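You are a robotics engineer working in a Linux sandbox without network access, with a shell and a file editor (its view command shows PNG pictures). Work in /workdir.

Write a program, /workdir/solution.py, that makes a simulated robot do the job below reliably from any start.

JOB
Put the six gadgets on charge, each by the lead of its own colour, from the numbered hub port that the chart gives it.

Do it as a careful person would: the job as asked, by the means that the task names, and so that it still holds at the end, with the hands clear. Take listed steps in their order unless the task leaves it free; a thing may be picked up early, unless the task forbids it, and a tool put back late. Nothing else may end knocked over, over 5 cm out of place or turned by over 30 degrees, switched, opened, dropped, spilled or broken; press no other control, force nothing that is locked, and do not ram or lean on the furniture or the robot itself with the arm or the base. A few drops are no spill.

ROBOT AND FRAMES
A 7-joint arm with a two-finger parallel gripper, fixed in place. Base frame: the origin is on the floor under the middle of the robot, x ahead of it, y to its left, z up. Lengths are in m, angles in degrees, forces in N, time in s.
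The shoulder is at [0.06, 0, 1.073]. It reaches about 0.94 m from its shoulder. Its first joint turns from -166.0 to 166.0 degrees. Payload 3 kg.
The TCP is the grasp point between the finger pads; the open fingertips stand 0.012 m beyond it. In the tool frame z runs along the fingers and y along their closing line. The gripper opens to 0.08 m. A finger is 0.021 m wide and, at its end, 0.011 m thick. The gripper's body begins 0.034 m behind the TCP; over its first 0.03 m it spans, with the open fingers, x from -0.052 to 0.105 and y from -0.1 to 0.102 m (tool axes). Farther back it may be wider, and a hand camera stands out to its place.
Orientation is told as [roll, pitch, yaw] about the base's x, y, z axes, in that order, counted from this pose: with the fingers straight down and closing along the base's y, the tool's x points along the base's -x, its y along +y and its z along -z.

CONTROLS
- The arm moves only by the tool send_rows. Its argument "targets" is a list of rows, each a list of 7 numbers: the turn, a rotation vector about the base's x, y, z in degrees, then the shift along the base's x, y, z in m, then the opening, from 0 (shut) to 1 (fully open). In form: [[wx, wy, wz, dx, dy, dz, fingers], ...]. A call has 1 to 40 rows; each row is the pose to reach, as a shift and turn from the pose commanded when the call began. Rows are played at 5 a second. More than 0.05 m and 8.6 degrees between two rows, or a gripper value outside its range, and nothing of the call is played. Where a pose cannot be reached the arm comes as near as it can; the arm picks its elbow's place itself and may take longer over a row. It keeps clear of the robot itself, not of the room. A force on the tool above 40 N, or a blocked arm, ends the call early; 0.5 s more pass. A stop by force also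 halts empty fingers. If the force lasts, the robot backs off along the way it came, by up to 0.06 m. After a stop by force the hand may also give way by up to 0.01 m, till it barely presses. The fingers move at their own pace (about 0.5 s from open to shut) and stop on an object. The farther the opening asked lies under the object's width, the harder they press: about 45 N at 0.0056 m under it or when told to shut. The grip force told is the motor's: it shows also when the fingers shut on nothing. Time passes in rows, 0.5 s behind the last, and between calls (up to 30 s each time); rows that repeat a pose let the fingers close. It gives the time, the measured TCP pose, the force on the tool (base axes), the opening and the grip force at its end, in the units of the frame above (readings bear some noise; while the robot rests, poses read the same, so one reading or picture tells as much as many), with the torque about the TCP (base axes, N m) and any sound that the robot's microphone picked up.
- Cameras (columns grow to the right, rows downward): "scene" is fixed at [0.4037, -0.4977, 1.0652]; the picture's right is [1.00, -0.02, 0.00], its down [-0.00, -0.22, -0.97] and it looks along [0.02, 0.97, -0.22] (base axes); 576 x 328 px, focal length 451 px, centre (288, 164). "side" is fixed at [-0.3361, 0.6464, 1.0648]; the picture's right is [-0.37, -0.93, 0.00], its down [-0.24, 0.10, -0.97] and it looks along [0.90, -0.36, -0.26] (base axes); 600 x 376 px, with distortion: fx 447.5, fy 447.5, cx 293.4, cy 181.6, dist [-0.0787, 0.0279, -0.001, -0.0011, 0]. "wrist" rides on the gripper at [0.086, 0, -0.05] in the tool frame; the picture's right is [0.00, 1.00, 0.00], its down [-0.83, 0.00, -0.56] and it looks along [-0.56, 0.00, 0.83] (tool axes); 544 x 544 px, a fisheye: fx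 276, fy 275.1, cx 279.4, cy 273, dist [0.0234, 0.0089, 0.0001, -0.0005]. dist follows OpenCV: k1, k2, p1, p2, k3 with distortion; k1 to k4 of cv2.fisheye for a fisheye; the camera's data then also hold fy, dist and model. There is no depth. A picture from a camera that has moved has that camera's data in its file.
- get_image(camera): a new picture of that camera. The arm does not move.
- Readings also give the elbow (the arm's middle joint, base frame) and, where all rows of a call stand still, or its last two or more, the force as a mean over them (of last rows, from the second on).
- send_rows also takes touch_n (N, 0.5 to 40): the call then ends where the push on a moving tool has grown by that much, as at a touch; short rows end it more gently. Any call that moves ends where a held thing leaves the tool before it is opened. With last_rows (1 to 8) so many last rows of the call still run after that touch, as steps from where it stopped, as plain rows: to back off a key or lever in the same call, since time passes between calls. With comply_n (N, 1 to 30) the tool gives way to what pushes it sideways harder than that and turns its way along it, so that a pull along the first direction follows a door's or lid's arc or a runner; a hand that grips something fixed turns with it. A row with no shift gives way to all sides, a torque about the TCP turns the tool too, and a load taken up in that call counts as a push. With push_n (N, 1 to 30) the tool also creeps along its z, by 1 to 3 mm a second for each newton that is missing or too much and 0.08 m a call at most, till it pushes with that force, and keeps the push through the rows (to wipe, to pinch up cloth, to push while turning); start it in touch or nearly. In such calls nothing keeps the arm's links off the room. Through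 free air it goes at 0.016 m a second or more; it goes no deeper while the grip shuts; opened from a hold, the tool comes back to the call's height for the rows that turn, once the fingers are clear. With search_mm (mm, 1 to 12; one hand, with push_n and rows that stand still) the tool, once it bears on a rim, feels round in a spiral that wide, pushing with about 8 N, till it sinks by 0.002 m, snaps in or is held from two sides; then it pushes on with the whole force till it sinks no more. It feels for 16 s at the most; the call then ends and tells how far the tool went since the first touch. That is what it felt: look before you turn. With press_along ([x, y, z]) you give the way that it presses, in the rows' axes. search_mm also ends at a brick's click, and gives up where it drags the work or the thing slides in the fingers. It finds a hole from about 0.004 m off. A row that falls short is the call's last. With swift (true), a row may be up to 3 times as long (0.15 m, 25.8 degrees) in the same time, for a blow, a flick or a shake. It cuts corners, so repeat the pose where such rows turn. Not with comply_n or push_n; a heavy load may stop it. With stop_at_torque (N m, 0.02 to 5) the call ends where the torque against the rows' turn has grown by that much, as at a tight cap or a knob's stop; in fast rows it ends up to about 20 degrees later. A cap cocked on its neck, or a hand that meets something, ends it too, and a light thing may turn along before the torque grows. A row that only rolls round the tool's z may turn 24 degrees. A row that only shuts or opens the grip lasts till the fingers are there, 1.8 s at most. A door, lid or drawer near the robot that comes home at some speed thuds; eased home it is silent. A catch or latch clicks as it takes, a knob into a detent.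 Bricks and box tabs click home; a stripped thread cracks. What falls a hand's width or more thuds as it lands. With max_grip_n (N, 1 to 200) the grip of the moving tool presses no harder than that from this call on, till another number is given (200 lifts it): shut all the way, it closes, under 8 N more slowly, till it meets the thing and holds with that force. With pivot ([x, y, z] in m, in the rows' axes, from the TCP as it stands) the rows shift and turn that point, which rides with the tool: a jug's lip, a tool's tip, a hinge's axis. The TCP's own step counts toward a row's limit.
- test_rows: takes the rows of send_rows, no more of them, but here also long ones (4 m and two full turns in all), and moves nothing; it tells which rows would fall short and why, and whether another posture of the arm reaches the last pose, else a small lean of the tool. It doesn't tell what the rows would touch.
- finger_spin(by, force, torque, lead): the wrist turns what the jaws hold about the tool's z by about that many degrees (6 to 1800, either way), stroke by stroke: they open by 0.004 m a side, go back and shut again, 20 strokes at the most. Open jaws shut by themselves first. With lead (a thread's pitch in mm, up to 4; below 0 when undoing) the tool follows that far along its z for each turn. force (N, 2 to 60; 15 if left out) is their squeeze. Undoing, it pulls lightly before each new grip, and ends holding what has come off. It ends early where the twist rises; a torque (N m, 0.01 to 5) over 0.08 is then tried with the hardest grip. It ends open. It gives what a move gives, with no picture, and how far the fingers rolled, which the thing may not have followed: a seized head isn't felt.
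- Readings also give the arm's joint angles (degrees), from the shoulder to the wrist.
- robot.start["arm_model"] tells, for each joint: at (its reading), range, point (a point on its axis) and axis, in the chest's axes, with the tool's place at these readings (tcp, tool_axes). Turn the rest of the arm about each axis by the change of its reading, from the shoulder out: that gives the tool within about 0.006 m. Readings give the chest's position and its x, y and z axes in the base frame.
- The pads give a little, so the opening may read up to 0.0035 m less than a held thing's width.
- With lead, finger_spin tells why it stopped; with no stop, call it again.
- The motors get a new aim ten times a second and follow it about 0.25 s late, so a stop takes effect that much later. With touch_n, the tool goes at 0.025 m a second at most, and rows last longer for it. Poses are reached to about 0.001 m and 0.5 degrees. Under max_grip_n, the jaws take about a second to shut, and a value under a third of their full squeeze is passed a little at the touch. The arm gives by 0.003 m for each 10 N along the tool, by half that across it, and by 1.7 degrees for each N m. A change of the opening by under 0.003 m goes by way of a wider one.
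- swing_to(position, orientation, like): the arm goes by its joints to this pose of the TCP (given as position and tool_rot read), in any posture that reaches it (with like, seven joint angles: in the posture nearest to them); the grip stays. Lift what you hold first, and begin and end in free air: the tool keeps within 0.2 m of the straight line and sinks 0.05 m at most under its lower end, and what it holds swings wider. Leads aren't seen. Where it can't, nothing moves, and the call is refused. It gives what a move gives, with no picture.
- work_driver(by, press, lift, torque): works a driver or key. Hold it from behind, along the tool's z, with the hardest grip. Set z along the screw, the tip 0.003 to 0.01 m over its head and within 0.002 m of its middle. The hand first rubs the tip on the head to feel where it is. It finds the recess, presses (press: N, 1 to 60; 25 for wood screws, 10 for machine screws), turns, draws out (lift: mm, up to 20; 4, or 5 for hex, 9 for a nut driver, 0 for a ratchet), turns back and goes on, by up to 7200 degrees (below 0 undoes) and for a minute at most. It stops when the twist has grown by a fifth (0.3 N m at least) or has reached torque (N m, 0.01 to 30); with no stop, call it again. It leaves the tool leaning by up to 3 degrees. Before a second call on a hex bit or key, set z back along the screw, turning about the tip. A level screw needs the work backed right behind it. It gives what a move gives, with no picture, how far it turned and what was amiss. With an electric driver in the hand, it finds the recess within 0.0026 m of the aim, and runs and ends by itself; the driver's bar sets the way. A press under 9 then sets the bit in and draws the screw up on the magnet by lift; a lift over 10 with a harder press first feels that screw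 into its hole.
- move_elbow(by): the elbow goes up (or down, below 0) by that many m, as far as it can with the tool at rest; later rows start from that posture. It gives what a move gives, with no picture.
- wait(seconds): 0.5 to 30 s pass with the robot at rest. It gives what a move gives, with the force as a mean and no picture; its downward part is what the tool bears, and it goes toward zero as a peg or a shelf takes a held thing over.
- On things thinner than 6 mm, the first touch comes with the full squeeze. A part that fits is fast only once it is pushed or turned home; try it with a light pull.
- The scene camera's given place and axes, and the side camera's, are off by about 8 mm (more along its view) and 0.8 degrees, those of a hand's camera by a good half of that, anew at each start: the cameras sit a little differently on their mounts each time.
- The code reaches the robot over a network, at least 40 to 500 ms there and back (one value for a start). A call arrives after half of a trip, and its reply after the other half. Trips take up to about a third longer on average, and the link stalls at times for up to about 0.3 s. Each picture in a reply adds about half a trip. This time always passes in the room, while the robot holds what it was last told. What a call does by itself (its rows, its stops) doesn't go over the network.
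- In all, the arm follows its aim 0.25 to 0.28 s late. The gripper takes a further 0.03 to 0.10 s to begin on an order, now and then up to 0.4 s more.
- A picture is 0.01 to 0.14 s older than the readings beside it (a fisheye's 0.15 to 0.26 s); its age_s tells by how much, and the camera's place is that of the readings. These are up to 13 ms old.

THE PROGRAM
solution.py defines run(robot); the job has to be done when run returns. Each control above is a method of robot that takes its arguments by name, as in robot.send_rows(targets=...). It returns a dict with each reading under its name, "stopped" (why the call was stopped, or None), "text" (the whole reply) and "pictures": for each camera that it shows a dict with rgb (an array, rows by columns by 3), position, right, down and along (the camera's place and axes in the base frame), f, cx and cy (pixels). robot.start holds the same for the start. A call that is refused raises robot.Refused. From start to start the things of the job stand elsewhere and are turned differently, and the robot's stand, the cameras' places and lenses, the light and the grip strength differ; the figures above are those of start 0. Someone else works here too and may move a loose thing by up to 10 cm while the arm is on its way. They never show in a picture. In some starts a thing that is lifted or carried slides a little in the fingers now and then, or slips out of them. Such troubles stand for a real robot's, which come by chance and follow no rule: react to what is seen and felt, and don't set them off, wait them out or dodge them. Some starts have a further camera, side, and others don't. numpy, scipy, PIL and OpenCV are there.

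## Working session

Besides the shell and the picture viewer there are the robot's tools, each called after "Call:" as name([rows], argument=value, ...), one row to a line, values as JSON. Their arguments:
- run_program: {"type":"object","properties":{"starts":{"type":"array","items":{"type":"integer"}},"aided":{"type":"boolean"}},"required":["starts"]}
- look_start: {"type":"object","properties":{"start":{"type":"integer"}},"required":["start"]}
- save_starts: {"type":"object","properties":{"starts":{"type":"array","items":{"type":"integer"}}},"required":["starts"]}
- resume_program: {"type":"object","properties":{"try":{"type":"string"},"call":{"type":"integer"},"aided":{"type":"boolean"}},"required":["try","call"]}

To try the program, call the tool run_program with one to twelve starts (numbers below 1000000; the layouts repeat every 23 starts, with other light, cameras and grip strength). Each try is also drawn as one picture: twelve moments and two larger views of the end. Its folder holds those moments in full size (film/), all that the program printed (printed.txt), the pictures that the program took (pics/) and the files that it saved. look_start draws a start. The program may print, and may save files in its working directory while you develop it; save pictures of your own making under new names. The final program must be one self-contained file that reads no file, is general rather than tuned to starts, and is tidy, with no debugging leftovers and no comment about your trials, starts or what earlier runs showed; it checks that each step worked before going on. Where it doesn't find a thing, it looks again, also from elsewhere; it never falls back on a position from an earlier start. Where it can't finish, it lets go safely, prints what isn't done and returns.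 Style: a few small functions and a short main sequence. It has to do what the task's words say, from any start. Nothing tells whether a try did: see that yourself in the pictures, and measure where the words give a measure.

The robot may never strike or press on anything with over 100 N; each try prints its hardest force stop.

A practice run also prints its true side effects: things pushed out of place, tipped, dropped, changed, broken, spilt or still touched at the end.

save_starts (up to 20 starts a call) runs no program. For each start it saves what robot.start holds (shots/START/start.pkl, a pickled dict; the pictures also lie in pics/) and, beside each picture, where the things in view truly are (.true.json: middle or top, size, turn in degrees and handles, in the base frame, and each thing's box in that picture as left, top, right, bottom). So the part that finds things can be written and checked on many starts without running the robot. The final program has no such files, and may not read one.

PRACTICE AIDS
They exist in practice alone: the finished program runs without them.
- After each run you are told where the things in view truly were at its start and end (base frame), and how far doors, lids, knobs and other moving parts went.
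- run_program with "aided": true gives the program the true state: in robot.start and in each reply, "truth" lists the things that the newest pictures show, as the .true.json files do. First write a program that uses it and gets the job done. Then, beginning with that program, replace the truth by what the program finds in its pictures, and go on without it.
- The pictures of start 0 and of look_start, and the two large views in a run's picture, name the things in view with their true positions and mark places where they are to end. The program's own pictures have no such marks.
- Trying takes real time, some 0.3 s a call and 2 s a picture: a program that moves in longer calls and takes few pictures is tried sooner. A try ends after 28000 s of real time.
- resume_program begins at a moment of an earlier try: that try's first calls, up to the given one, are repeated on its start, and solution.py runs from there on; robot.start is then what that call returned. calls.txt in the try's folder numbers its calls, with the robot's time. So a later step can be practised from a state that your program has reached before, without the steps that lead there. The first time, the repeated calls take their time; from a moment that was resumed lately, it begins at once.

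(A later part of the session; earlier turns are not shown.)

```bash
cd /workdir && cat src/a_geo.py src/b_view.py src/c_station.py
```

```text
"""Puts six gadgets on charge: each lead goes from the hub port on the chart to its gadget."""
import collections
import contextlib
import functools
import itertools
import time

import cv2
import numpy as np
from numpy.lib.stride_tricks import sliding_window_view
from scipy import ndimage
from scipy.linalg import block_diag
from scipy.optimize import least_squares, linear_sum_assignment
from scipy.spatial.transform import Rotation

UP = np.array([0.0, 0.0, 1.0])
DOWN_TOOL = np.diag([-1.0, 1.0, -1.0])
SHOULDER = np.array([0.06, 0.0, 1.073])
PAINT = {"red": (175, 55, 52), "yellow": (225, 190, 55), "green": (62, 135, 75),
         "blue": (55, 97, 175), "white": (216, 216, 212), "black": (58, 58, 58)}
TABLE_PAINT = (200, 193, 165)
HUB_HEIGHT = 0.030
PORT_PITCH = 0.060
PORT_SIZE = (0.013, 0.0055)
SOCKET_SIZE = (0.009, 0.004)
HAND = np.array([(x, y, z) for x, half, z in [
    (-8, 22, 12), (8, 22, 12), (-10, 35, -12), (10, 35, -12), (-17, 100, -36), (17, 100, -36), (-30, 100, -65),
    (30, 100, -65), (-53, 35, -46), (-53, 35, -82), (94, 16, -50), (109, 16, -69), (-45, 30, -120), (-45, 30, -160),
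    (-50, 30, -200), (-50, 30, -240), (-50, 30, -280), (0, 50, -200)] for y in np.linspace(-half, half, 9)]) / 1000
DEBUG = {}  #D


class Trouble(Exception):
    """A step did not work."""


# ---------------------------------------------------------------- geometry

def unit(vector):
    vector = np.asarray(vector, float)
    return vector / np.linalg.norm(vector, axis=-1, keepdims=True)


def turn(axis, degrees):
    return Rotation.from_rotvec(unit(axis) * np.radians(degrees)).as_matrix()


def matrix(rotvec):
    return Rotation.from_rotvec(rotvec).as_matrix()


def rotvec(rotation):
    return Rotation.from_matrix(rotation).as_rotvec()


def heading(degrees):
    return np.array([np.cos(np.radians(degrees)), np.sin(np.radians(degrees)), 0.0])


def azimuth(vector):
    return np.degrees(np.arctan2(vector[1], vector[0]))


def grid(origin, axes, xs, ys):
    """Points of a plane, rows along ys and columns along xs."""
    return origin + xs[None, :, None] * axes[:, 0] + ys[:, None, None] * axes[:, 1]


def span(half, step):
    count = int(round(half / step))
    return np.arange(-count, count + 1) * step


def between(start, end, count):
    """Evenly spaced poses after start, up to end."""
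    spin = rotvec(end[1] @ start[1].T)
    return [(start[0] + (end[0] - start[0]) * part, matrix(spin * part) @ start[1])
            for part in np.arange(1, count + 1) / count]


def unrolled(start, end, count):
    """Like between, but only the fingers' direction changes on the way; the roll is that of the end."""
    tilt = np.cross(end[1][:, 2], start[1][:, 2])
    angle = np.arctan2(np.linalg.norm(tilt), end[1][:, 2] @ start[1][:, 2])
    return between((start[0], matrix(tilt * angle / max(np.linalg.norm(tilt), 1e-9)) @ end[1]), end, count)


def tool_pose(reading):
    rotation = Rotation.from_euler("xyz", reading["tool_rot"], degrees=True).as_matrix()
    return np.array(reading["position"], float), rotation @ DOWN_TOOL


# ---------------------------------------------------------------- pictures

class View:
    """A picture of the wrist camera; mount is its shared correction (shift, rotation vector)."""

    def __init__(self, picture, reading, mount):
        self.rgb = np.asarray(picture["rgb"], np.float32)
        self.light = self.rgb.mean(-1)
        self.place = np.array(picture["position"], float)
        self.axes = np.array([picture["right"], picture["down"], picture["along"]], float).T
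        self.focal = np.array([picture["f"], picture.get("fy", picture["f"])])
        self.centre = np.array([picture["cx"], picture["cy"]])
        self.dist = picture["dist"]
        self.tcp, self.tool = tool_pose(reading)
        self.opening = reading["grip_width"]
        self.mount = mount

    def eye(self):
        return self.place + self.axes @ self.mount[:3]

    def pixels(self, points):
        local = (points - self.eye()) @ (self.axes @ matrix(self.mount[3:]))
        radius = np.hypot(local[..., 0], local[..., 1]) + 1e-12
        angle = np.arctan2(radius, local[..., 2])
        bent = angle * np.polyval([*self.dist[3::-1], 1.0], angle ** 2)
        return self.centre + self.focal * local[..., :2] * (bent / radius)[..., None]

    def sample(self, points, image=None):
        """The picture's values (or those of an image made from it) at a 2D array of points."""
        at = self.pixels(points).astype(np.float32)
        return cv2.remap(self.rgb if image is None else image, at[..., 0], at[..., 1],
                         cv2.INTER_LINEAR, borderMode=cv2.BORDER_REPLICATE)

    def shows(self, points):
        """Which points lie in the picture and are not hidden by the hand."""
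        at = self.pixels(points) - self.centre
        seen = (np.abs(at).max(-1) < 258) & (np.linalg.norm(at, axis=-1) < 305)
        eye = (self.eye() - self.tcp) @ self.tool
        ray = (points - self.tcp) @ self.tool - eye
        for face in (0.012, 0.004, -0.004, -0.012):
            part = (face - eye[0]) / np.minimum(ray[..., 0], -1e-9)
            y, z = np.abs(eye[1] + part * ray[..., 1]), eye[2] + part * ray[..., 2]
            finger = (z < 0.016) & (y > self.opening / 2 - 0.004) & (y < self.opening / 2 + 0.026 - 0.6 * z)
            seen &= ~((part < 1) & (finger | (z < -0.030)))
        return seen


def tones(rgb):
    """Log brightness, redness and blueness."""
    log = np.log(rgb + 6.0)
    return np.stack([log.mean(-1), log[..., 0] - log[..., 1], log[..., 2] - log[..., 1]], -1)


def peak(score):
    """The highest point of a 2D score as fractional (row, column), and its value."""
    top = np.array(np.unravel_index(np.argmax(score), score.shape))
    at = top.astype(float)
    for axis, step in enumerate(np.eye(2, dtype=int)):
        if 0 < top[axis] < score.shape[axis] - 1:
            before, middle, after = (score[tuple(top + k * step)] for k in (-1, 0, 1))
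            at[axis] += 0.5 * (before - after) / min(before - 2 * middle + after, -1e-9)
    return at, score[tuple(top)]


# ---------------------------------------------------------------- hub, gadgets and chart

def facing(away):
    """Axes of the work: to the right, away from the robot, up."""
    away = unit([away[0], away[1], 0.0])
    return np.array([np.cross(away, UP), away, UP]).T


def digit_rows(flat, step, shortest, longest):
    """Rows of six light marks on a dark ground: (clearness, first, last) in pixels, best first."""
    size = int(longest / 11 / step) | 1
    marks = cv2.morphologyEx(flat, cv2.MORPH_TOPHAT, np.ones((size, size), np.uint8))
    marks = cv2.GaussianBlur(marks, (0, 0), size / 8)
    spots = np.argwhere((marks == ndimage.maximum_filter(marks, size)) & (marks > 0.15))
    first, last = (spots[k] for k in np.triu_indices(len(spots), 1))
    length = np.linalg.norm(last - first, axis=1) * step
    first, last = (end[(length > shortest) & (length < longest)] for end in (first, last))
    line = first[:, None] + (last - first)[:, None] * np.linspace(0, 1, 11)[:, None]
    values = ndimage.map_coordinates(marks, line.transpose(2, 0, 1), order=1)
    clearness = values[:, ::2].min(1) - values[:, 1::2].max(1)
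    return [(clearness[k], first[k], last[k]) for k in np.argsort(-clearness) if clearness[k] > 0.08]


def hub_likeness(view, origin, axes):
    """How well the picture agrees with a grey, numbered hub at origin and a wooden rack behind it."""
    us, vs = span(0.24, 0.003), span(0.08, 0.003)
    u, v = np.meshgrid(us, vs)
    expected = np.zeros(u.shape + (2,), np.float32)
    expected[v > 0.02] = (-0.6, -0.6)
    expected[(np.abs(u) < 0.187) & (np.abs(v + 0.015) < 0.03)] = (-0.8, 0.6)
    expected[(np.abs(u) < 0.18) & (np.abs(u % PORT_PITCH - 0.03) < 0.006) & (np.abs(v + 0.022) < 0.009)] = (0.3, 0.3)
    shown = tones(view.sample(grid(origin, axes, us, vs))) @ np.float32([[1, 0], [0, -1], [0, 1]])
    return cv2.matchTemplate(shown, cv2.blur(expected, (3, 3)), cv2.TM_CCOEFF_NORMED)[0, 0]


def spot_hub(view, top=0.77, step=0.002):
    """The middle of the port row and the axes of the work, from the hub's numbers; or None."""
    points = grid(np.append(view.tcp[:2], top), np.eye(3), span(0.7, step), span(0.7, step))
    flat = np.where(view.shows(points), view.sample(points, tones(view.rgb))[..., 0], 6).astype(np.float32)
    best, found = 0.55, None
    for _, first, last in digit_rows(flat, step, 4.5 * PORT_PITCH, 5.5 * PORT_PITCH)[:12]:
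        first, last = points[tuple(first)], points[tuple(last)]
        middle, away = (first + last) / 2, np.cross(UP, last - first)
        axes = facing(away * np.sign(away @ (middle - SHOULDER)))
        likeness = hub_likeness(view, middle + 0.022 * axes[:, 1], axes)
        DEBUG.setdefault('like',[]).append(round(float(likeness),2))  #D
        if likeness > best:
            best, found = likeness, (middle + 0.022 * axes[:, 1], axes)
    return found


def slot_score(view, middle, axes, reach, size, step=0.0005):
    """How much a level patch round middle looks like a dark slot with a light rim, point by point."""
    u, v = np.meshgrid(span(size[0] / 2 + 0.003, step), span(size[1] / 2 + 0.0025, step))
    edge = np.maximum(np.abs(u) - size[0] / 2, np.abs(v) - size[1] / 2)
    patterns = [cv2.GaussianBlur(np.select([edge < 0, edge < 0.001], [-1, rim]).astype(np.float32), (0, 0), 0.0006 / step)
                for rim in (0.3, 2.5)]
    us, vs = (span(half + step * (count // 2), step) for half, count in zip(reach, edge.shape[::-1]))
    patch = view.sample(grid(middle, axes, us, vs), view.light)
    patch += 3.0 * (np.indices(patch.shape).sum(0) % 2).astype(np.float32)
    points = grid(middle, axes, span(reach[0], step), span(reach[1], step))
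    score = np.max([cv2.matchTemplate(patch, pattern, cv2.TM_CCOEFF_NORMED) for pattern in patterns], 0)
    return np.where(view.shows(points), score, 0), points


def best_slot(view, score, points):
    """The pixel of the clearest slot in a score, or None."""
    at, value = peak(score)
    if value < 0.6 or min(at) == 0 or min(np.array(score.shape) - 1 - at) == 0:
        return None
    return view.pixels(np.array([ndimage.map_coordinates(points[..., k], at[:, None], order=1)[0] for k in range(3)]))


def port_places(origin, axes):
    return origin + np.outer((np.arange(6) - 2.5) * PORT_PITCH, axes[:, 0])


def port_sightings(view, origin, axes, reach):
    """(view, port, pixel) of the ports; the row as a whole is sought within reach first."""
    ports = port_places(origin, axes)
    scores = [slot_score(view, port, axes, (reach, reach), PORT_SIZE) for port in ports]
    together = sum(ndimage.maximum_filter(score, 11) for score, _ in scores)
    shift = grid(0, axes, span(reach, 0.0005), span(reach, 0.0005))[np.unravel_index(
        np.argmax(cv2.blur(together.astype(np.float32), (7, 7))), together.shape)]
    pixels = [best_slot(view, *slot_score(view, port + shift, axes, (0.006, 0.005), PORT_SIZE)) for port in ports]
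    return [(view, number, pixel) for number, pixel in enumerate(pixels) if pixel is not None]


def calibrate(views, origin, axes):
    """Fits the hub's place and the camera's mount to the ports as they show in the views."""
    mount, guess = views[0].mount, np.concatenate([origin, [azimuth(axes[:, 1])], views[0].mount])

    def errors(values):
        mount[:] = values[4:]
        ports = port_places(values[:3], facing(heading(values[3])))
        return np.concatenate([view.pixels(ports[number]) - pixel for view, number, pixel in seen]
                              + [mount / np.repeat([0.02, 0.02], 3)])

    for reach in (0.022, 0.003):
        seen = [entry for view in views for entry in port_sightings(view, origin, axes, reach)]
        if len(seen) < 3 * len(views):
            raise Trouble("the hub's ports do not show")
        guess = least_squares(errors, guess, loss="cauchy", f_scale=1.5 if reach > 0.01 else 0.7, x_scale="jac").x
        origin, axes = guess[:3], facing(heading(guess[3]))
    if np.median(np.abs(errors(guess))) > 1.0:
        raise Trouble("the hub's ports do not fit together")
    DEBUG.update(err=errors(guess),seen=seen)  #D
    return origin, axes


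def triangulate(sightings, guess):
    """The point that shows at the given (view, pixel)s, and its worst error in pixels."""
    fit = least_squares(lambda point: np.concatenate([view.pixels(point) - pixel for view, pixel in sightings]),
                        guess, x_scale=0.001)
    return fit.x, np.abs(fit.fun).max()


def socket_candidates(views, origin, axes, step=0.001):
    """Places behind the hub where several views agree on a slot, clearest first."""
    middle, maps = origin + axes @ [0, 0.06, 0.085], []
    for view in views:
        score, _ = slot_score(view, middle, axes, (0.38, 0.06), SOCKET_SIZE, step / 2)
        maps.append((ndimage.maximum_filter(score, 3).astype(np.float32), (view.eye() - middle) @ axes))
    heights, us, vs = span(0.06, step), span(0.34, step), span(0.03, step)
    votes = np.zeros((len(heights), len(vs), len(us)), np.float32)
    for layer, height in zip(votes, heights):
        scores = []
        for score, eye in maps:
            scale = eye[2] / (eye[2] - height)
            warp = np.array([[2 * scale, 0, ((us[0] - eye[0]) * scale + eye[0] + 0.38) * 2 / step],
                             [0, 2 * scale, ((vs[0] - eye[1]) * scale + eye[1] + 0.06) * 2 / step]])
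            scores.append(cv2.warpAffine(score, warp, layer.shape[::-1], flags=cv2.WARP_INVERSE_MAP + cv2.INTER_LINEAR))
        layer[:] = np.sort(scores, 0)[-2] + 0.1 * np.mean(scores, 0)
    tops = np.argwhere((votes == ndimage.maximum_filter(votes, 13)) & (votes > 0.55))
    tops = sorted(tops, key=lambda top: -votes[tuple(top)])
    DEBUG['votes']=[votes[tuple(top)] for top in tops]  #D
    return [middle + axes @ [us[column], vs[row], heights[layer]] for layer, row, column in tops]


def measure_socket(views, guess, axes):
    """The socket's place and the colour of the top round it, or None."""
    seen = [(view, best_slot(view, *slot_score(view, guess, axes, (0.003, 0.003), SOCKET_SIZE))) for view in views]
    seen = [(view, pixel) for view, pixel in seen if pixel is not None and unit(view.eye() - guess)[2] > 0.55]
    if len(seen) < 2:
        return None
    place, error = triangulate(seen, guess)
    beside = grid(place, axes, np.array([-16, -13, -10, 10, 13, 16]) / 1000, span(0.002, 0.002))
    nearest = max((view for view, _ in seen), key=lambda view: unit(view.eye() - place)[2])
    DEBUG['e']=(error,len(seen))  #D
    return (place, np.median(nearest.sample(beside), (0, 1))) if error < 1.0 else None


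def name_colours(samples):
    """Names six colour samples, each colour once, whatever the light: (mismatch, names)."""
    found, known = tones(np.array(samples)), tones(np.array(list(PAINT.values()), float))
    gap = ((found - found.mean(0))[:, None] - (known - known.mean(0))) * [0.6, 1, 1]
    cost = np.linalg.norm(gap, axis=-1)
    rows, columns = linear_sum_assignment(cost)
    return cost[rows, columns].max(), [list(PAINT)[column] for column in columns]


def find_sockets(views, origin, axes):
    """The socket of each gadget by its colour."""
    found = [measure_socket(views, guess, axes) for guess in socket_candidates(views, origin, axes)[:14]]
    found = [entry for entry in found if entry]
    row, kept = np.median([place @ axes[:, 1] for place, _ in found[:5]] or [0]), []
    for place, colour in found:
        if abs(place @ axes[:, 1] - row) < 0.008 and all(abs((place - other) @ axes[:, 0]) > 0.05 for other, _ in kept):
            kept.append((place, colour))
    mismatch, names = name_colours([colour for _, colour in kept[:6]]) if len(kept) >= 6 else (1, [])
    DEBUG['sock']=mismatch  #D
    if mismatch > 0.6:
        raise Trouble("the gadgets' sockets do not all show")
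    return {name: place for name, (place, _) in zip(names, kept)}


def read_chart(views, origin, axes, step=0.001):
    """The port (0 to 5) of each colour, from the lines that end over the chart's numbers."""
    sheet, readings = axes @ turn([1, 0, 0], 60), []
    points = grid(origin + axes @ [0, 0.146, 0.1], sheet, span(0.22, step), span(0.06, step))
    for view in views:
        flat = np.where(view.shows(points), view.sample(points, tones(view.rgb))[..., 0], 6).astype(np.float32)
        for _, first, last in digit_rows(flat, step, 0.19, 0.30)[:3]:
            ends = sorted((points[tuple(first)], points[tuple(last)]), key=lambda end: end @ axes[:, 0])
            for shift in grid(0, sheet, span(0.005, 0.001), span(0.018, 0.003) + 0.034).reshape(-1, 3):
                stubs = np.linspace(*ends, 6)[None] + shift
                if view.shows(stubs).all():
                    readings.append(name_colours(view.sample(stubs)[0]))
    mismatch, names = min(readings, default=(1, []))
    DEBUG['chart']=mismatch  #D
    if mismatch > 0.5:
        raise Trouble("the chart cannot be read")
    return {name: port for port, name in enumerate(names)}


class Station:
    """Where the hub, the sockets and the table are, and which port each colour gets."""

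    def __init__(self, arm):
        self.bias = collections.defaultdict(lambda: np.zeros(3))
        for aside in (0, 0.03, -0.03, 0.05):
            try:
                self.survey(arm, aside)
                return
            except Trouble as trouble:
                print(f"Looking again: {trouble}")
        raise Trouble("the hub, the gadgets and the chart cannot be made out")

    def survey(self, arm, aside):
        """Measures everything from six views; aside shifts the places that they are taken from."""
        arm.mount[:] = 0
        top, self.axes = self.search(arm, aside)
        self.origin = top - HUB_HEIGHT * UP
        away, views = self.axes[:, 1], []
        for place, tool in [((0, -0.08, 0.25), leaning(away, 0, -1)), ((0, -0.07, 0.16), leaning(-away, 25))] + [
                ((u, -0.02, 0.21), leaning(away, 40)) for u in (0.24, 0.09, -0.09, -0.24)]:
            arm.travel(self.at(*place) + aside * self.axes[:, 0], tool)
            views.append(arm.look())
        top, self.axes = calibrate(views, top, self.axes)
        self.origin, self.ports = top - HUB_HEIGHT * UP, port_places(top, self.axes)
        self.right, self.away = self.axes[:, 0], self.axes[:, 1]
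        self.sockets = find_sockets(views[2:], top, self.axes)
        self.chart = read_chart(views, top, self.axes)
        self.front = self.table_front(views[0])

    @staticmethod
    def search(arm, aside):
        for bearing in (20, -20, 60, -60, 0, 40):
            arm.travel(SHOULDER + (0.08 - aside) * UP + (0.36 + aside) * heading(bearing), leaning(heading(bearing), 0, -1))
            found = spot_hub(arm.look())
            if found:
                return found
        raise Trouble("the hub is nowhere to be seen")

    def table_front(self, view):
        """Where the light table top ends towards the robot."""
        vs = span(0.1, 0.001) - 0.25
        light = np.median(view.sample(grid(self.origin, self.axes, span(0.2, 0.005), vs), view.light), 1)
        return vs[light < 0.7 * np.median(light[-80:])].max(initial=vs[0])

    def at(self, u, v, height):
        return self.origin + self.axes @ [u, v, height]

    def local(self, points):
        return (points - self.origin) @ self.axes

    def hides(self, eye, points):
        """Which points are hidden from the eye by the hub or the rack, or lie behind them."""
        eye, points = self.local(eye), self.local(points)
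        hidden = np.zeros(points.shape[:-1], bool)
        for part in (0, 0.5, 1):
            u, v, _ = np.moveaxis(points + (eye - points) * part * 0.028 / (eye[2] - 0.005), -1, 0)
            hidden |= (np.abs(u) < 0.19) & (v > -0.036) | (np.abs(u) < 0.33) & (v > 0.022) | (v > 0.1)
            hidden |= (np.abs(u) < 0.207) & (np.abs(v + 0.008) < 0.014)
        return hidden

    def clearance(self, place, tool):
        """The least gap between the hand and the hub, its plugs, the rack, the gadgets and the chart."""
        boxes = [(0, 0.19, -0.035, 0.017, HUB_HEIGHT), (0, 0.16, -0.008, 0.008, 0.062),
                 (0, 0.33, 0.022, 0.11, 0.03), (0, 0.26, 0.12, 1, 1)]
        boxes += [(u, 0.055, v - 0.02, v + 0.02, top + 0.03) for u, v, top in self.local(np.array([*self.sockets.values()]))]
        middle, half, front, back, top = np.array(boxes).T[..., None]
        u, v, height = self.local(place + HAND @ tool.T).T
        return np.max([np.abs(u - middle) - half, front - v, v - back, height - top], 0).min()
```

```bash
cd /workdir && cat src/d_arm.py src/e_plugs.py
```

```text
# ---------------------------------------------------------------- the arm

class Joints:
    """The arm's kinematics and a planner for postures that keep off the joint limits."""

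    def __init__(self, start):
        model, chest = start["arm_model"], np.array(start["chest axes"]).T
        self.zero = np.array(model["at"])
        self.low, self.high = np.array(model["range"]).T
        self.points = np.array(model["point"]) @ chest.T + start["chest position"]
        self.axes = unit(np.array(model["axis"]) @ chest.T)
        self.tcp = chest @ model["tcp"] + start["chest position"]
        self.tool = matrix(rotvec(chest @ np.array(model["tool_axes"]).T))

    def forward(self, path):
        """Tool places, tool axes and Jacobians per degree for an array of postures."""
        spins = matrix((self.axes * np.radians(path - self.zero)[..., None]).reshape(-1, 3)).reshape(-1, 7, 3, 3)
        total, shift = np.tile(np.eye(3), (len(path), 1, 1)), 0
        points, axes = np.zeros((2, len(path), 7, 3))
        for k in range(7):
            points[:, k], axes[:, k] = total @ self.points[k] + shift, total @ self.axes[k]
            total = total @ spins[:, k]
            shift = points[:, k] - total @ self.points[k]
        places = total @ self.tcp + shift
        jacobians = np.concatenate([np.cross(axes, places[:, None] - points), axes], -1)
        return places, total @ self.tool, np.radians(jacobians.transpose(0, 2, 1))

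    def misfit(self, path, poses, weights, loose):
        """Residuals (pose error and strain) and their Jacobians; the loose poses may have any roll."""
        places, tools, jacobians = self.forward(path)
        wanted = np.array([tool for _, tool in poses])
        errors = np.hstack([places - [place for place, _ in poses], rotvec(tools @ wanted.transpose(0, 2, 1))])
        fingers = tools[loose, :, 2]
        errors[loose, 3:] = np.cross(wanted[loose, :, 2], fingers)
        jacobians[loose, 3:] -= fingers[:, :, None] * (fingers[:, None] @ jacobians[loose, 3:])
        weights = np.outer(weights, np.repeat([100.0, 8.0], 3))
        below, above = 4 * np.exp((self.low - path) / 12), 4 * np.exp((path - self.high) / 12)
        return (np.hstack([errors * weights, below + above, path[:, 2:3] / 80]),
                np.hstack([jacobians * weights[..., None], (above - below)[..., None] * np.eye(7) / 12,
                           np.tile(np.eye(7)[2] / 80, (len(path), 1, 1))]))

    def relax(self, poses, path, start=None, firmness=1.0, loose=slice(0)):
        """Improves a path of postures through the poses, the last of them exactly: (cost, path)."""
        path, count = np.array(path, float), len(poses)
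        steps = (np.eye(7 * count) - np.eye(7 * count, k=-7)) / 25 * (start is not None)
        weights = np.append(np.full(count - 1, firmness), 20)
        for _ in range(30):
            moves = steps @ (path - (0 if start is None else start)).ravel()
            errors, jacobians = self.misfit(path, poses, weights, loose)
            slope = steps.T @ moves + np.einsum("nij,ni->nj", jacobians, errors).ravel()
            curve = steps.T @ steps + block_diag(*(jacobians.transpose(0, 2, 1) @ jacobians + 2e-4 * np.eye(7)))
            change = -np.linalg.solve(curve, slope).reshape(count, 7)
            if np.abs(change).max() < 0.2:
                break
            path += change * min(1, 20 / np.abs(change).max())
        return moves @ moves + np.sum(errors ** 2), path

    def postures(self, pose):
        """Distinct postures that reach the pose, as (strain, angles), easiest first."""
        found = []
        for forearm in (0, -120, 120):
            seed = np.array([azimuth(pose[0] - SHOULDER), 20, 0, 120, forearm, 30, -45.0])
            tool = self.forward(seed[None])[1][0]
            roll = np.degrees(np.arctan2(tool[:, 1] @ pose[1][:, 0], tool[:, 0] @ pose[1][:, 0]))
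            roll *= np.sign(self.axes[6] @ self.tool[:, 2])
            for wrist in {np.clip(roll + k, -150, 150) for k in (-360, 0, 360) if abs(roll + k) < 240}:
                cost, path = self.relax([pose], [seed + wrist * np.eye(7)[6]])
                if cost < 12 and all(np.abs(path[0] - other).max() > 25 for _, other in found):
                    found.append((cost, path[0]))
        return sorted(found, key=lambda entry: entry[0])

    def plan(self, start, poses, loose=slice(0)):
        """The easiest path of postures from start through the poses: (cost, path)."""
        parts, paths = np.arange(1, len(poses) + 1)[:, None] / len(poses), []
        for strain, goal in self.postures(poses[-1]):
            path = start + (goal - start) * parts
            for firmness in (0.1, 1.0):
                cost, path = self.relax(poses, path, start, firmness, loose)
            paths.append((cost + 3 * strain, path))
        if not paths:
            raise Trouble("a pose is out of reach")
        return min(paths, key=lambda entry: entry[0])

    def winding(self, angles):
        """-1 to 1: where the wrist's roll stands in its range."""
        return (2 * angles[6] - self.low[6] - self.high[6]) / (self.high[6] - self.low[6])

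    def can_follow(self, start, poses):
        """Whether the arm gets through the poses without turning the hand the long way round."""
        try:
            tools = self.forward(self.plan(start, poses)[1])[1]
        except Trouble:
            return False
        return all(np.linalg.norm(rotvec(tool @ wanted.T)) < 0.5 for tool, (_, wanted) in zip(tools, poses))

    def shortcuts(self, start, path, slack):
        """Drops the postures that a straight swing of the joints passes closely anyway."""
        def close(passed):
            direct = start + (passed[-1] - start) * np.arange(1, len(passed) + 1)[:, None] / len(passed)
            (places, tools, _), (direct_places, direct_tools, _) = self.forward(passed), self.forward(direct)
            gap = max(np.abs(places - direct_places).max(), 0.15 * np.abs(tools - direct_tools)[..., 2].max())
            return len(passed) == 1 or gap < slack and np.abs(passed[-1] - start)[4:].sum() < 100
        kept = []
        while len(path):
            far = max(k for k in range(len(path)) if close(path[:k + 1]))
            start, path = path[far], path[far + 1:]
            kept.append(start)
        return kept


class Arm:
    """The robot's controls in terms of tool poses."""

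    def __init__(self, robot):
        self.robot, self.joints = robot, Joints(robot.start)
        self.grip, self.mount = 1.0, np.zeros(6)
        self.held, self.heard = None, collections.Counter()
        self.note(robot.start)

    def note(self, reading):
        self.reading = reading
        self.place, self.tool = tool_pose(reading)
        self.angles = np.array(reading["joint angles"])
        self.heard.update((reading.get("heard") or "").replace(",", " ").split())
        return reading

    def rows(self, poses, **options):
        rows = [[*np.degrees(rotvec(tool @ self.tool.T)), *(place - self.place), self.grip] for place, tool in poses]
        try:
            return self.note(self.robot.send_rows(targets=np.array(rows).tolist(), **options))
        except self.robot.Refused as refusal:
            raise Trouble(f"a move was refused ({refusal})") from refusal

    def line(self, place, tool=None, step=0.04, **options):
        """Goes straight to a pose. Only with touch_n may the move end early."""
        goal = (np.asarray(place), self.tool if tool is None else tool)
        count = max(np.linalg.norm(goal[0] - self.place) / step, np.linalg.norm(rotvec(goal[1] @ self.tool.T)) / 0.14)
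        poses = between((self.place, self.tool), goal, int(count) + 1)
        for first in range(0, len(poses), 40):
            if self.rows(poses[first:first + 40], **options)["stopped"]:
                break
        if not (options.get("touch_n") and self.reading["stopped"]):
            self.confirm(goal)
        return self.reading

    def confirm(self, goal):
        if self.reading["stopped"]:
            raise Trouble(f"the arm was stopped ({self.reading['stopped']})")
        if np.linalg.norm(goal[0] - self.place) > 0.008 or np.linalg.norm(rotvec(goal[1] @ self.tool.T)) > 0.06:
            raise Trouble("the arm fell short")

    def swing(self, angles, goal=None, splits=2):
        place, tool = goal or (part[0] for part in self.joints.forward(angles[None])[:2])
        angles_xyz = Rotation.from_matrix(tool @ DOWN_TOOL.T).as_euler("xyz", degrees=True)
        try:
            self.note(self.robot.swing_to(position=place.tolist(), orientation=angles_xyz.tolist(), like=angles.tolist()))
        except self.robot.Refused:
            if splits:
                self.swing((self.angles + angles) / 2, None, splits - 1)
                self.swing(angles, goal, splits - 1)
            else:
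                self.line(place, tool)
        self.confirm((place, tool))

    def follow(self, poses, loose=slice(0), slack=0.025):
        """Passes near the poses and ends at the last, in postures that keep off the joint limits."""
        _, path = self.joints.plan(self.angles, poses, loose)
        *hops, last = self.joints.shortcuts(self.angles, path, slack)
        for angles in hops:
            self.swing(angles)
        self.swing(last, poses[-1])

    def travel(self, place, tool):
        """Goes through free air with an empty hand, turning the wrist whichever way is easier."""
        self.follow(unrolled((self.place, self.tool), (place, tool), 6), loose=slice(5))

    def fingers(self, grip, **options):
        self.grip = grip
        return self.rows([(self.place, self.tool)], **options)

    def holds(self):
        return self.grip == 0 and self.reading["grip_width"] > 0.006

    def release(self):
        self.fingers(0.33)

    def look(self):
        time.sleep(0.25)
        return View(self.robot.get_image(camera="wrist")["pictures"]["wrist"], self.reading, self.mount)


def leaning(pointing, lean, side=1):
    """Tool axes with the fingers tilted by lean towards a level direction; side 1 puts the camera on that side."""
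    sin, cos = np.sin(np.radians(lean)), np.cos(np.radians(lean))
    x, z = side * (cos * pointing + sin * UP), sin * pointing - cos * UP
    return np.array([x, np.cross(z, x), z]).T


# ---------------------------------------------------------------- leads and plugs

def ramp(values, low, high):
    return np.clip((values - low) / (high - low), 0, 1)


def likeness(tone, glare, colour):
    """0 to 1: how much a tone, taken against the table's, is that of a lead; glare marks overexposed points."""
    light, red, blue = tone[..., 0], tone[..., 1], tone[..., 2]
    neutral = np.clip(3 - np.hypot(red + 0.03, blue - 0.12) / 0.12, 0, 1)
    cool = ramp(blue - red + 0.3 * np.clip(light - 0.15, 0, 1), 0.03, 0.11)
    if colour == "black":
        return np.maximum(cool * ramp(light, -0.22, -0.38), ramp(light, -0.5, -0.9)) * neutral
    if colour == "white":
        return np.maximum(cool * ramp(light, -0.35, -0.15), glare * ramp(light, 0.04, 0.1)) * neutral
    hue = (tones(np.array(PAINT[colour], float)) - tones(np.array(TABLE_PAINT, float)))[1:]
    along, across = red * hue[0] + blue * hue[1], np.abs(red * hue[1] - blue * hue[0])
    return np.clip((along - across) / (hue @ hue) * 2 - 0.25, 0, 1).astype(np.float32)


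@functools.lru_cache(None)
def plug_pattern(width, step):
    """Weights that add up to 1 over a plug's body with its cable behind it and nothing round it."""
    x, y = np.meshgrid(span(0.028, step), np.abs(span(0.017, step)))
    half, end = width / 2 + 1e-6, 0.0124
    parts = [((np.abs(x) < end) & (y < half - 0.002), 0.3),
             ((np.abs(x) < end) & (y < half) & (y >= half - 0.002), 0.35),
             ((np.abs(np.abs(x) - end + 0.0015) < 0.0015) & (y < half), 0.15),
             ((x < -end) & (x > -end - 0.012) & (y < 0.002), 0.2),
             ((np.abs(x) < end) & (y >= half) & (y < half + 0.003), -0.5),
             ((x > end) & (x < end + 0.003) & (y > half - 0.002) & (y < half + 0.002), -0.05),
             ((x < -end) & (x > -end - 0.003) & (y > 0.0028) & (y < half + 0.0012), -0.12),
             ((x > end + 0.011) & (y < 0.004), -0.3),
             ((x < -end) & (x > -end - 0.012) & (y > 0.004) & (y < half + 0.003), -0.23)]
    return sum(zone * weight / zone.sum() for zone, weight in parts).astype(np.float32)


class Plug:
    """The middle of a plug's body, the level way it points, its width as seen and how well it matched."""

    def __init__(self, middle, pointing, width, score):
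        self.middle, self.pointing, self.width, self.score = middle, pointing, width, score


class Patch:
    """A view laid flat on the table round middle, with how much each point looks like each lead."""

    def __init__(self, view, station, middle, reach, step):
        self.axes, self.step, self.eye = station.axes, step, view.eye()
        self.points = grid(np.append(middle[:2], station.origin[2] + 0.004), self.axes,
                           span(reach[0], step), span(reach[1], step))
        self.seen = view.shows(self.points) & ~station.hides(self.eye, self.points)
        rgb = view.sample(self.points)
        tone, ground = tones(rgb), self.seen & (station.local(self.points)[..., 1] > station.front + 0.002)
        plain = np.where(ground[..., None], tone, np.median(tone[ground], 0) if ground.any() else 0)
        scale, offset = np.float32([45, 250, 250]), np.float32([0, 128, 160])
        plain = cv2.medianBlur(np.clip(plain * scale + offset + 0.5, 0, 255).astype(np.uint8), int(0.055 / step) | 1)
        tone, glare = tone - (plain - offset) / scale, ramp(rgb.min(-1), 228, 244)
        self.like = {colour: likeness(tone, glare, colour) * ground for colour in PAINT}
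        for colour in ("white", "black"):
            self.like[colour] *= 1 - ndimage.maximum_filter(self.like["blue"], int(0.006 / step) | 1)
        self.like["white"] *= 1 - np.clip(2 * ndimage.maximum_filter(self.like["black"], int(0.004 / step) | 1) - 1, 0, 1)
        self.rgb=rgb  #D

    def sample(self, image, points):
        at = ((points - self.points[0, 0]) @ self.axes / self.step).astype(np.float32)
        return cv2.remap(image.astype(np.float32), at[..., 0], at[..., 1], cv2.INTER_LINEAR)

    def match(self, colour, middle, bearings, widths, reach, step):
        """The plug that fits best round middle."""
        best, slant = Plug(middle, UP, 0, -1), (middle - self.eye) / (self.eye - middle)[2]
        for bearing in bearings:
            axes = np.array([heading(bearing), heading(bearing + 90)]).T
            shown = self.sample(self.like[colour], grid(middle, axes, span(0.028 + reach, step), span(0.017 + reach, step)))
            patterns = np.array([plug_pattern(round(width + 0.005 * abs(slant @ axes[:, 1]), 3), step) for width in widths])
            scores = np.tensordot(patterns, sliding_window_view(shown, patterns.shape[1:]), [(1, 2), (2, 3)])
            index = np.argmax(scores.max((1, 2)))
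            at, score = peak(scores[index])
            if score > best.score:
                best = Plug(middle + axes @ (at[::-1] * step - reach), axes[:, 0], widths[index], score)
        return best

    def plugs(self, colour):
        """The plugs of a colour, clearest first."""
        like, size = self.like[colour].astype(np.float32), int(0.011 / self.step) | 1
        bulk = cv2.GaussianBlur(like, (0, 0), 0.0033 / self.step)
        tops = np.argwhere((bulk == ndimage.maximum_filter(bulk, size)) & (bulk > 0.45))
        seeds, found = [], []
        for top in sorted(map(tuple, tops), key=lambda top: -bulk[top]):
            if len(seeds) < 10 and all(np.linalg.norm(self.points[top] - seed) > 0.008 for seed in seeds):
                seeds.append(self.points[top])
        for seed in seeds:
            plug = self.match(colour, seed, range(0, 360, 12), (0.007, 0.010, 0.013, 0.016), 0.008, 0.001)
            found.append(self.match(colour, plug.middle, azimuth(plug.pointing) + span(8, 2),
                                    np.arange(4, 19) / 1000, 0.002, 0.0005))
        found = sorted((plug for plug in found if plug.score > 0.4 and plug.width > 0.0045), key=lambda plug: -plug.score)
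        return [plug for k, plug in enumerate(found)
                if all(np.linalg.norm(plug.middle - other.middle) > 0.012 for other in found[:k])]

    def clutter(self, colour, middle, pointing):
        """0 to 1: how much of other leads lies under and beside a plug at this place."""
        along, across = span(0.04, 0.002) - 0.015, span(0.022, 0.002)
        points = grid(middle, np.array([pointing, np.cross(UP, pointing)]).T, along, across)
        others = np.max([self.sample(like, points) for name, like in self.like.items() if name != colour], 0)
        weights = np.outer(np.exp(-(across / 0.016) ** 2), np.exp(-((along + 0.005) / 0.035) ** 2))
        return min(1.0, 6 * np.sum(np.clip(2 * others - 0.6, 0, 1) * weights) / weights.sum())

    def burdens(self):
        """For each colour, how clearly other leads lie across its lead."""
        crossing = np.zeros((6, 6))
        for row, like in enumerate(self.like.values()):
            bridged = 0
            for gap in (half * heading(bearing) / self.step for half in (0.006, 0.01) for bearing in range(0, 180, 15)):
                ends = [np.roll(like, np.round(k * gap[:2]).astype(int), (0, 1)) for k in (-1.5, -1, 1, 1.5)]
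                bridged = np.maximum(bridged, np.min(ends, 0))
            crossing[row] = [np.clip(np.minimum(bridged, other) - 2 * like - 0.3, 0, 1).sum() for other in self.like.values()]
        return dict(zip(self.like, np.clip(crossing - crossing.T - 1, 0, 3).sum(1)))
```

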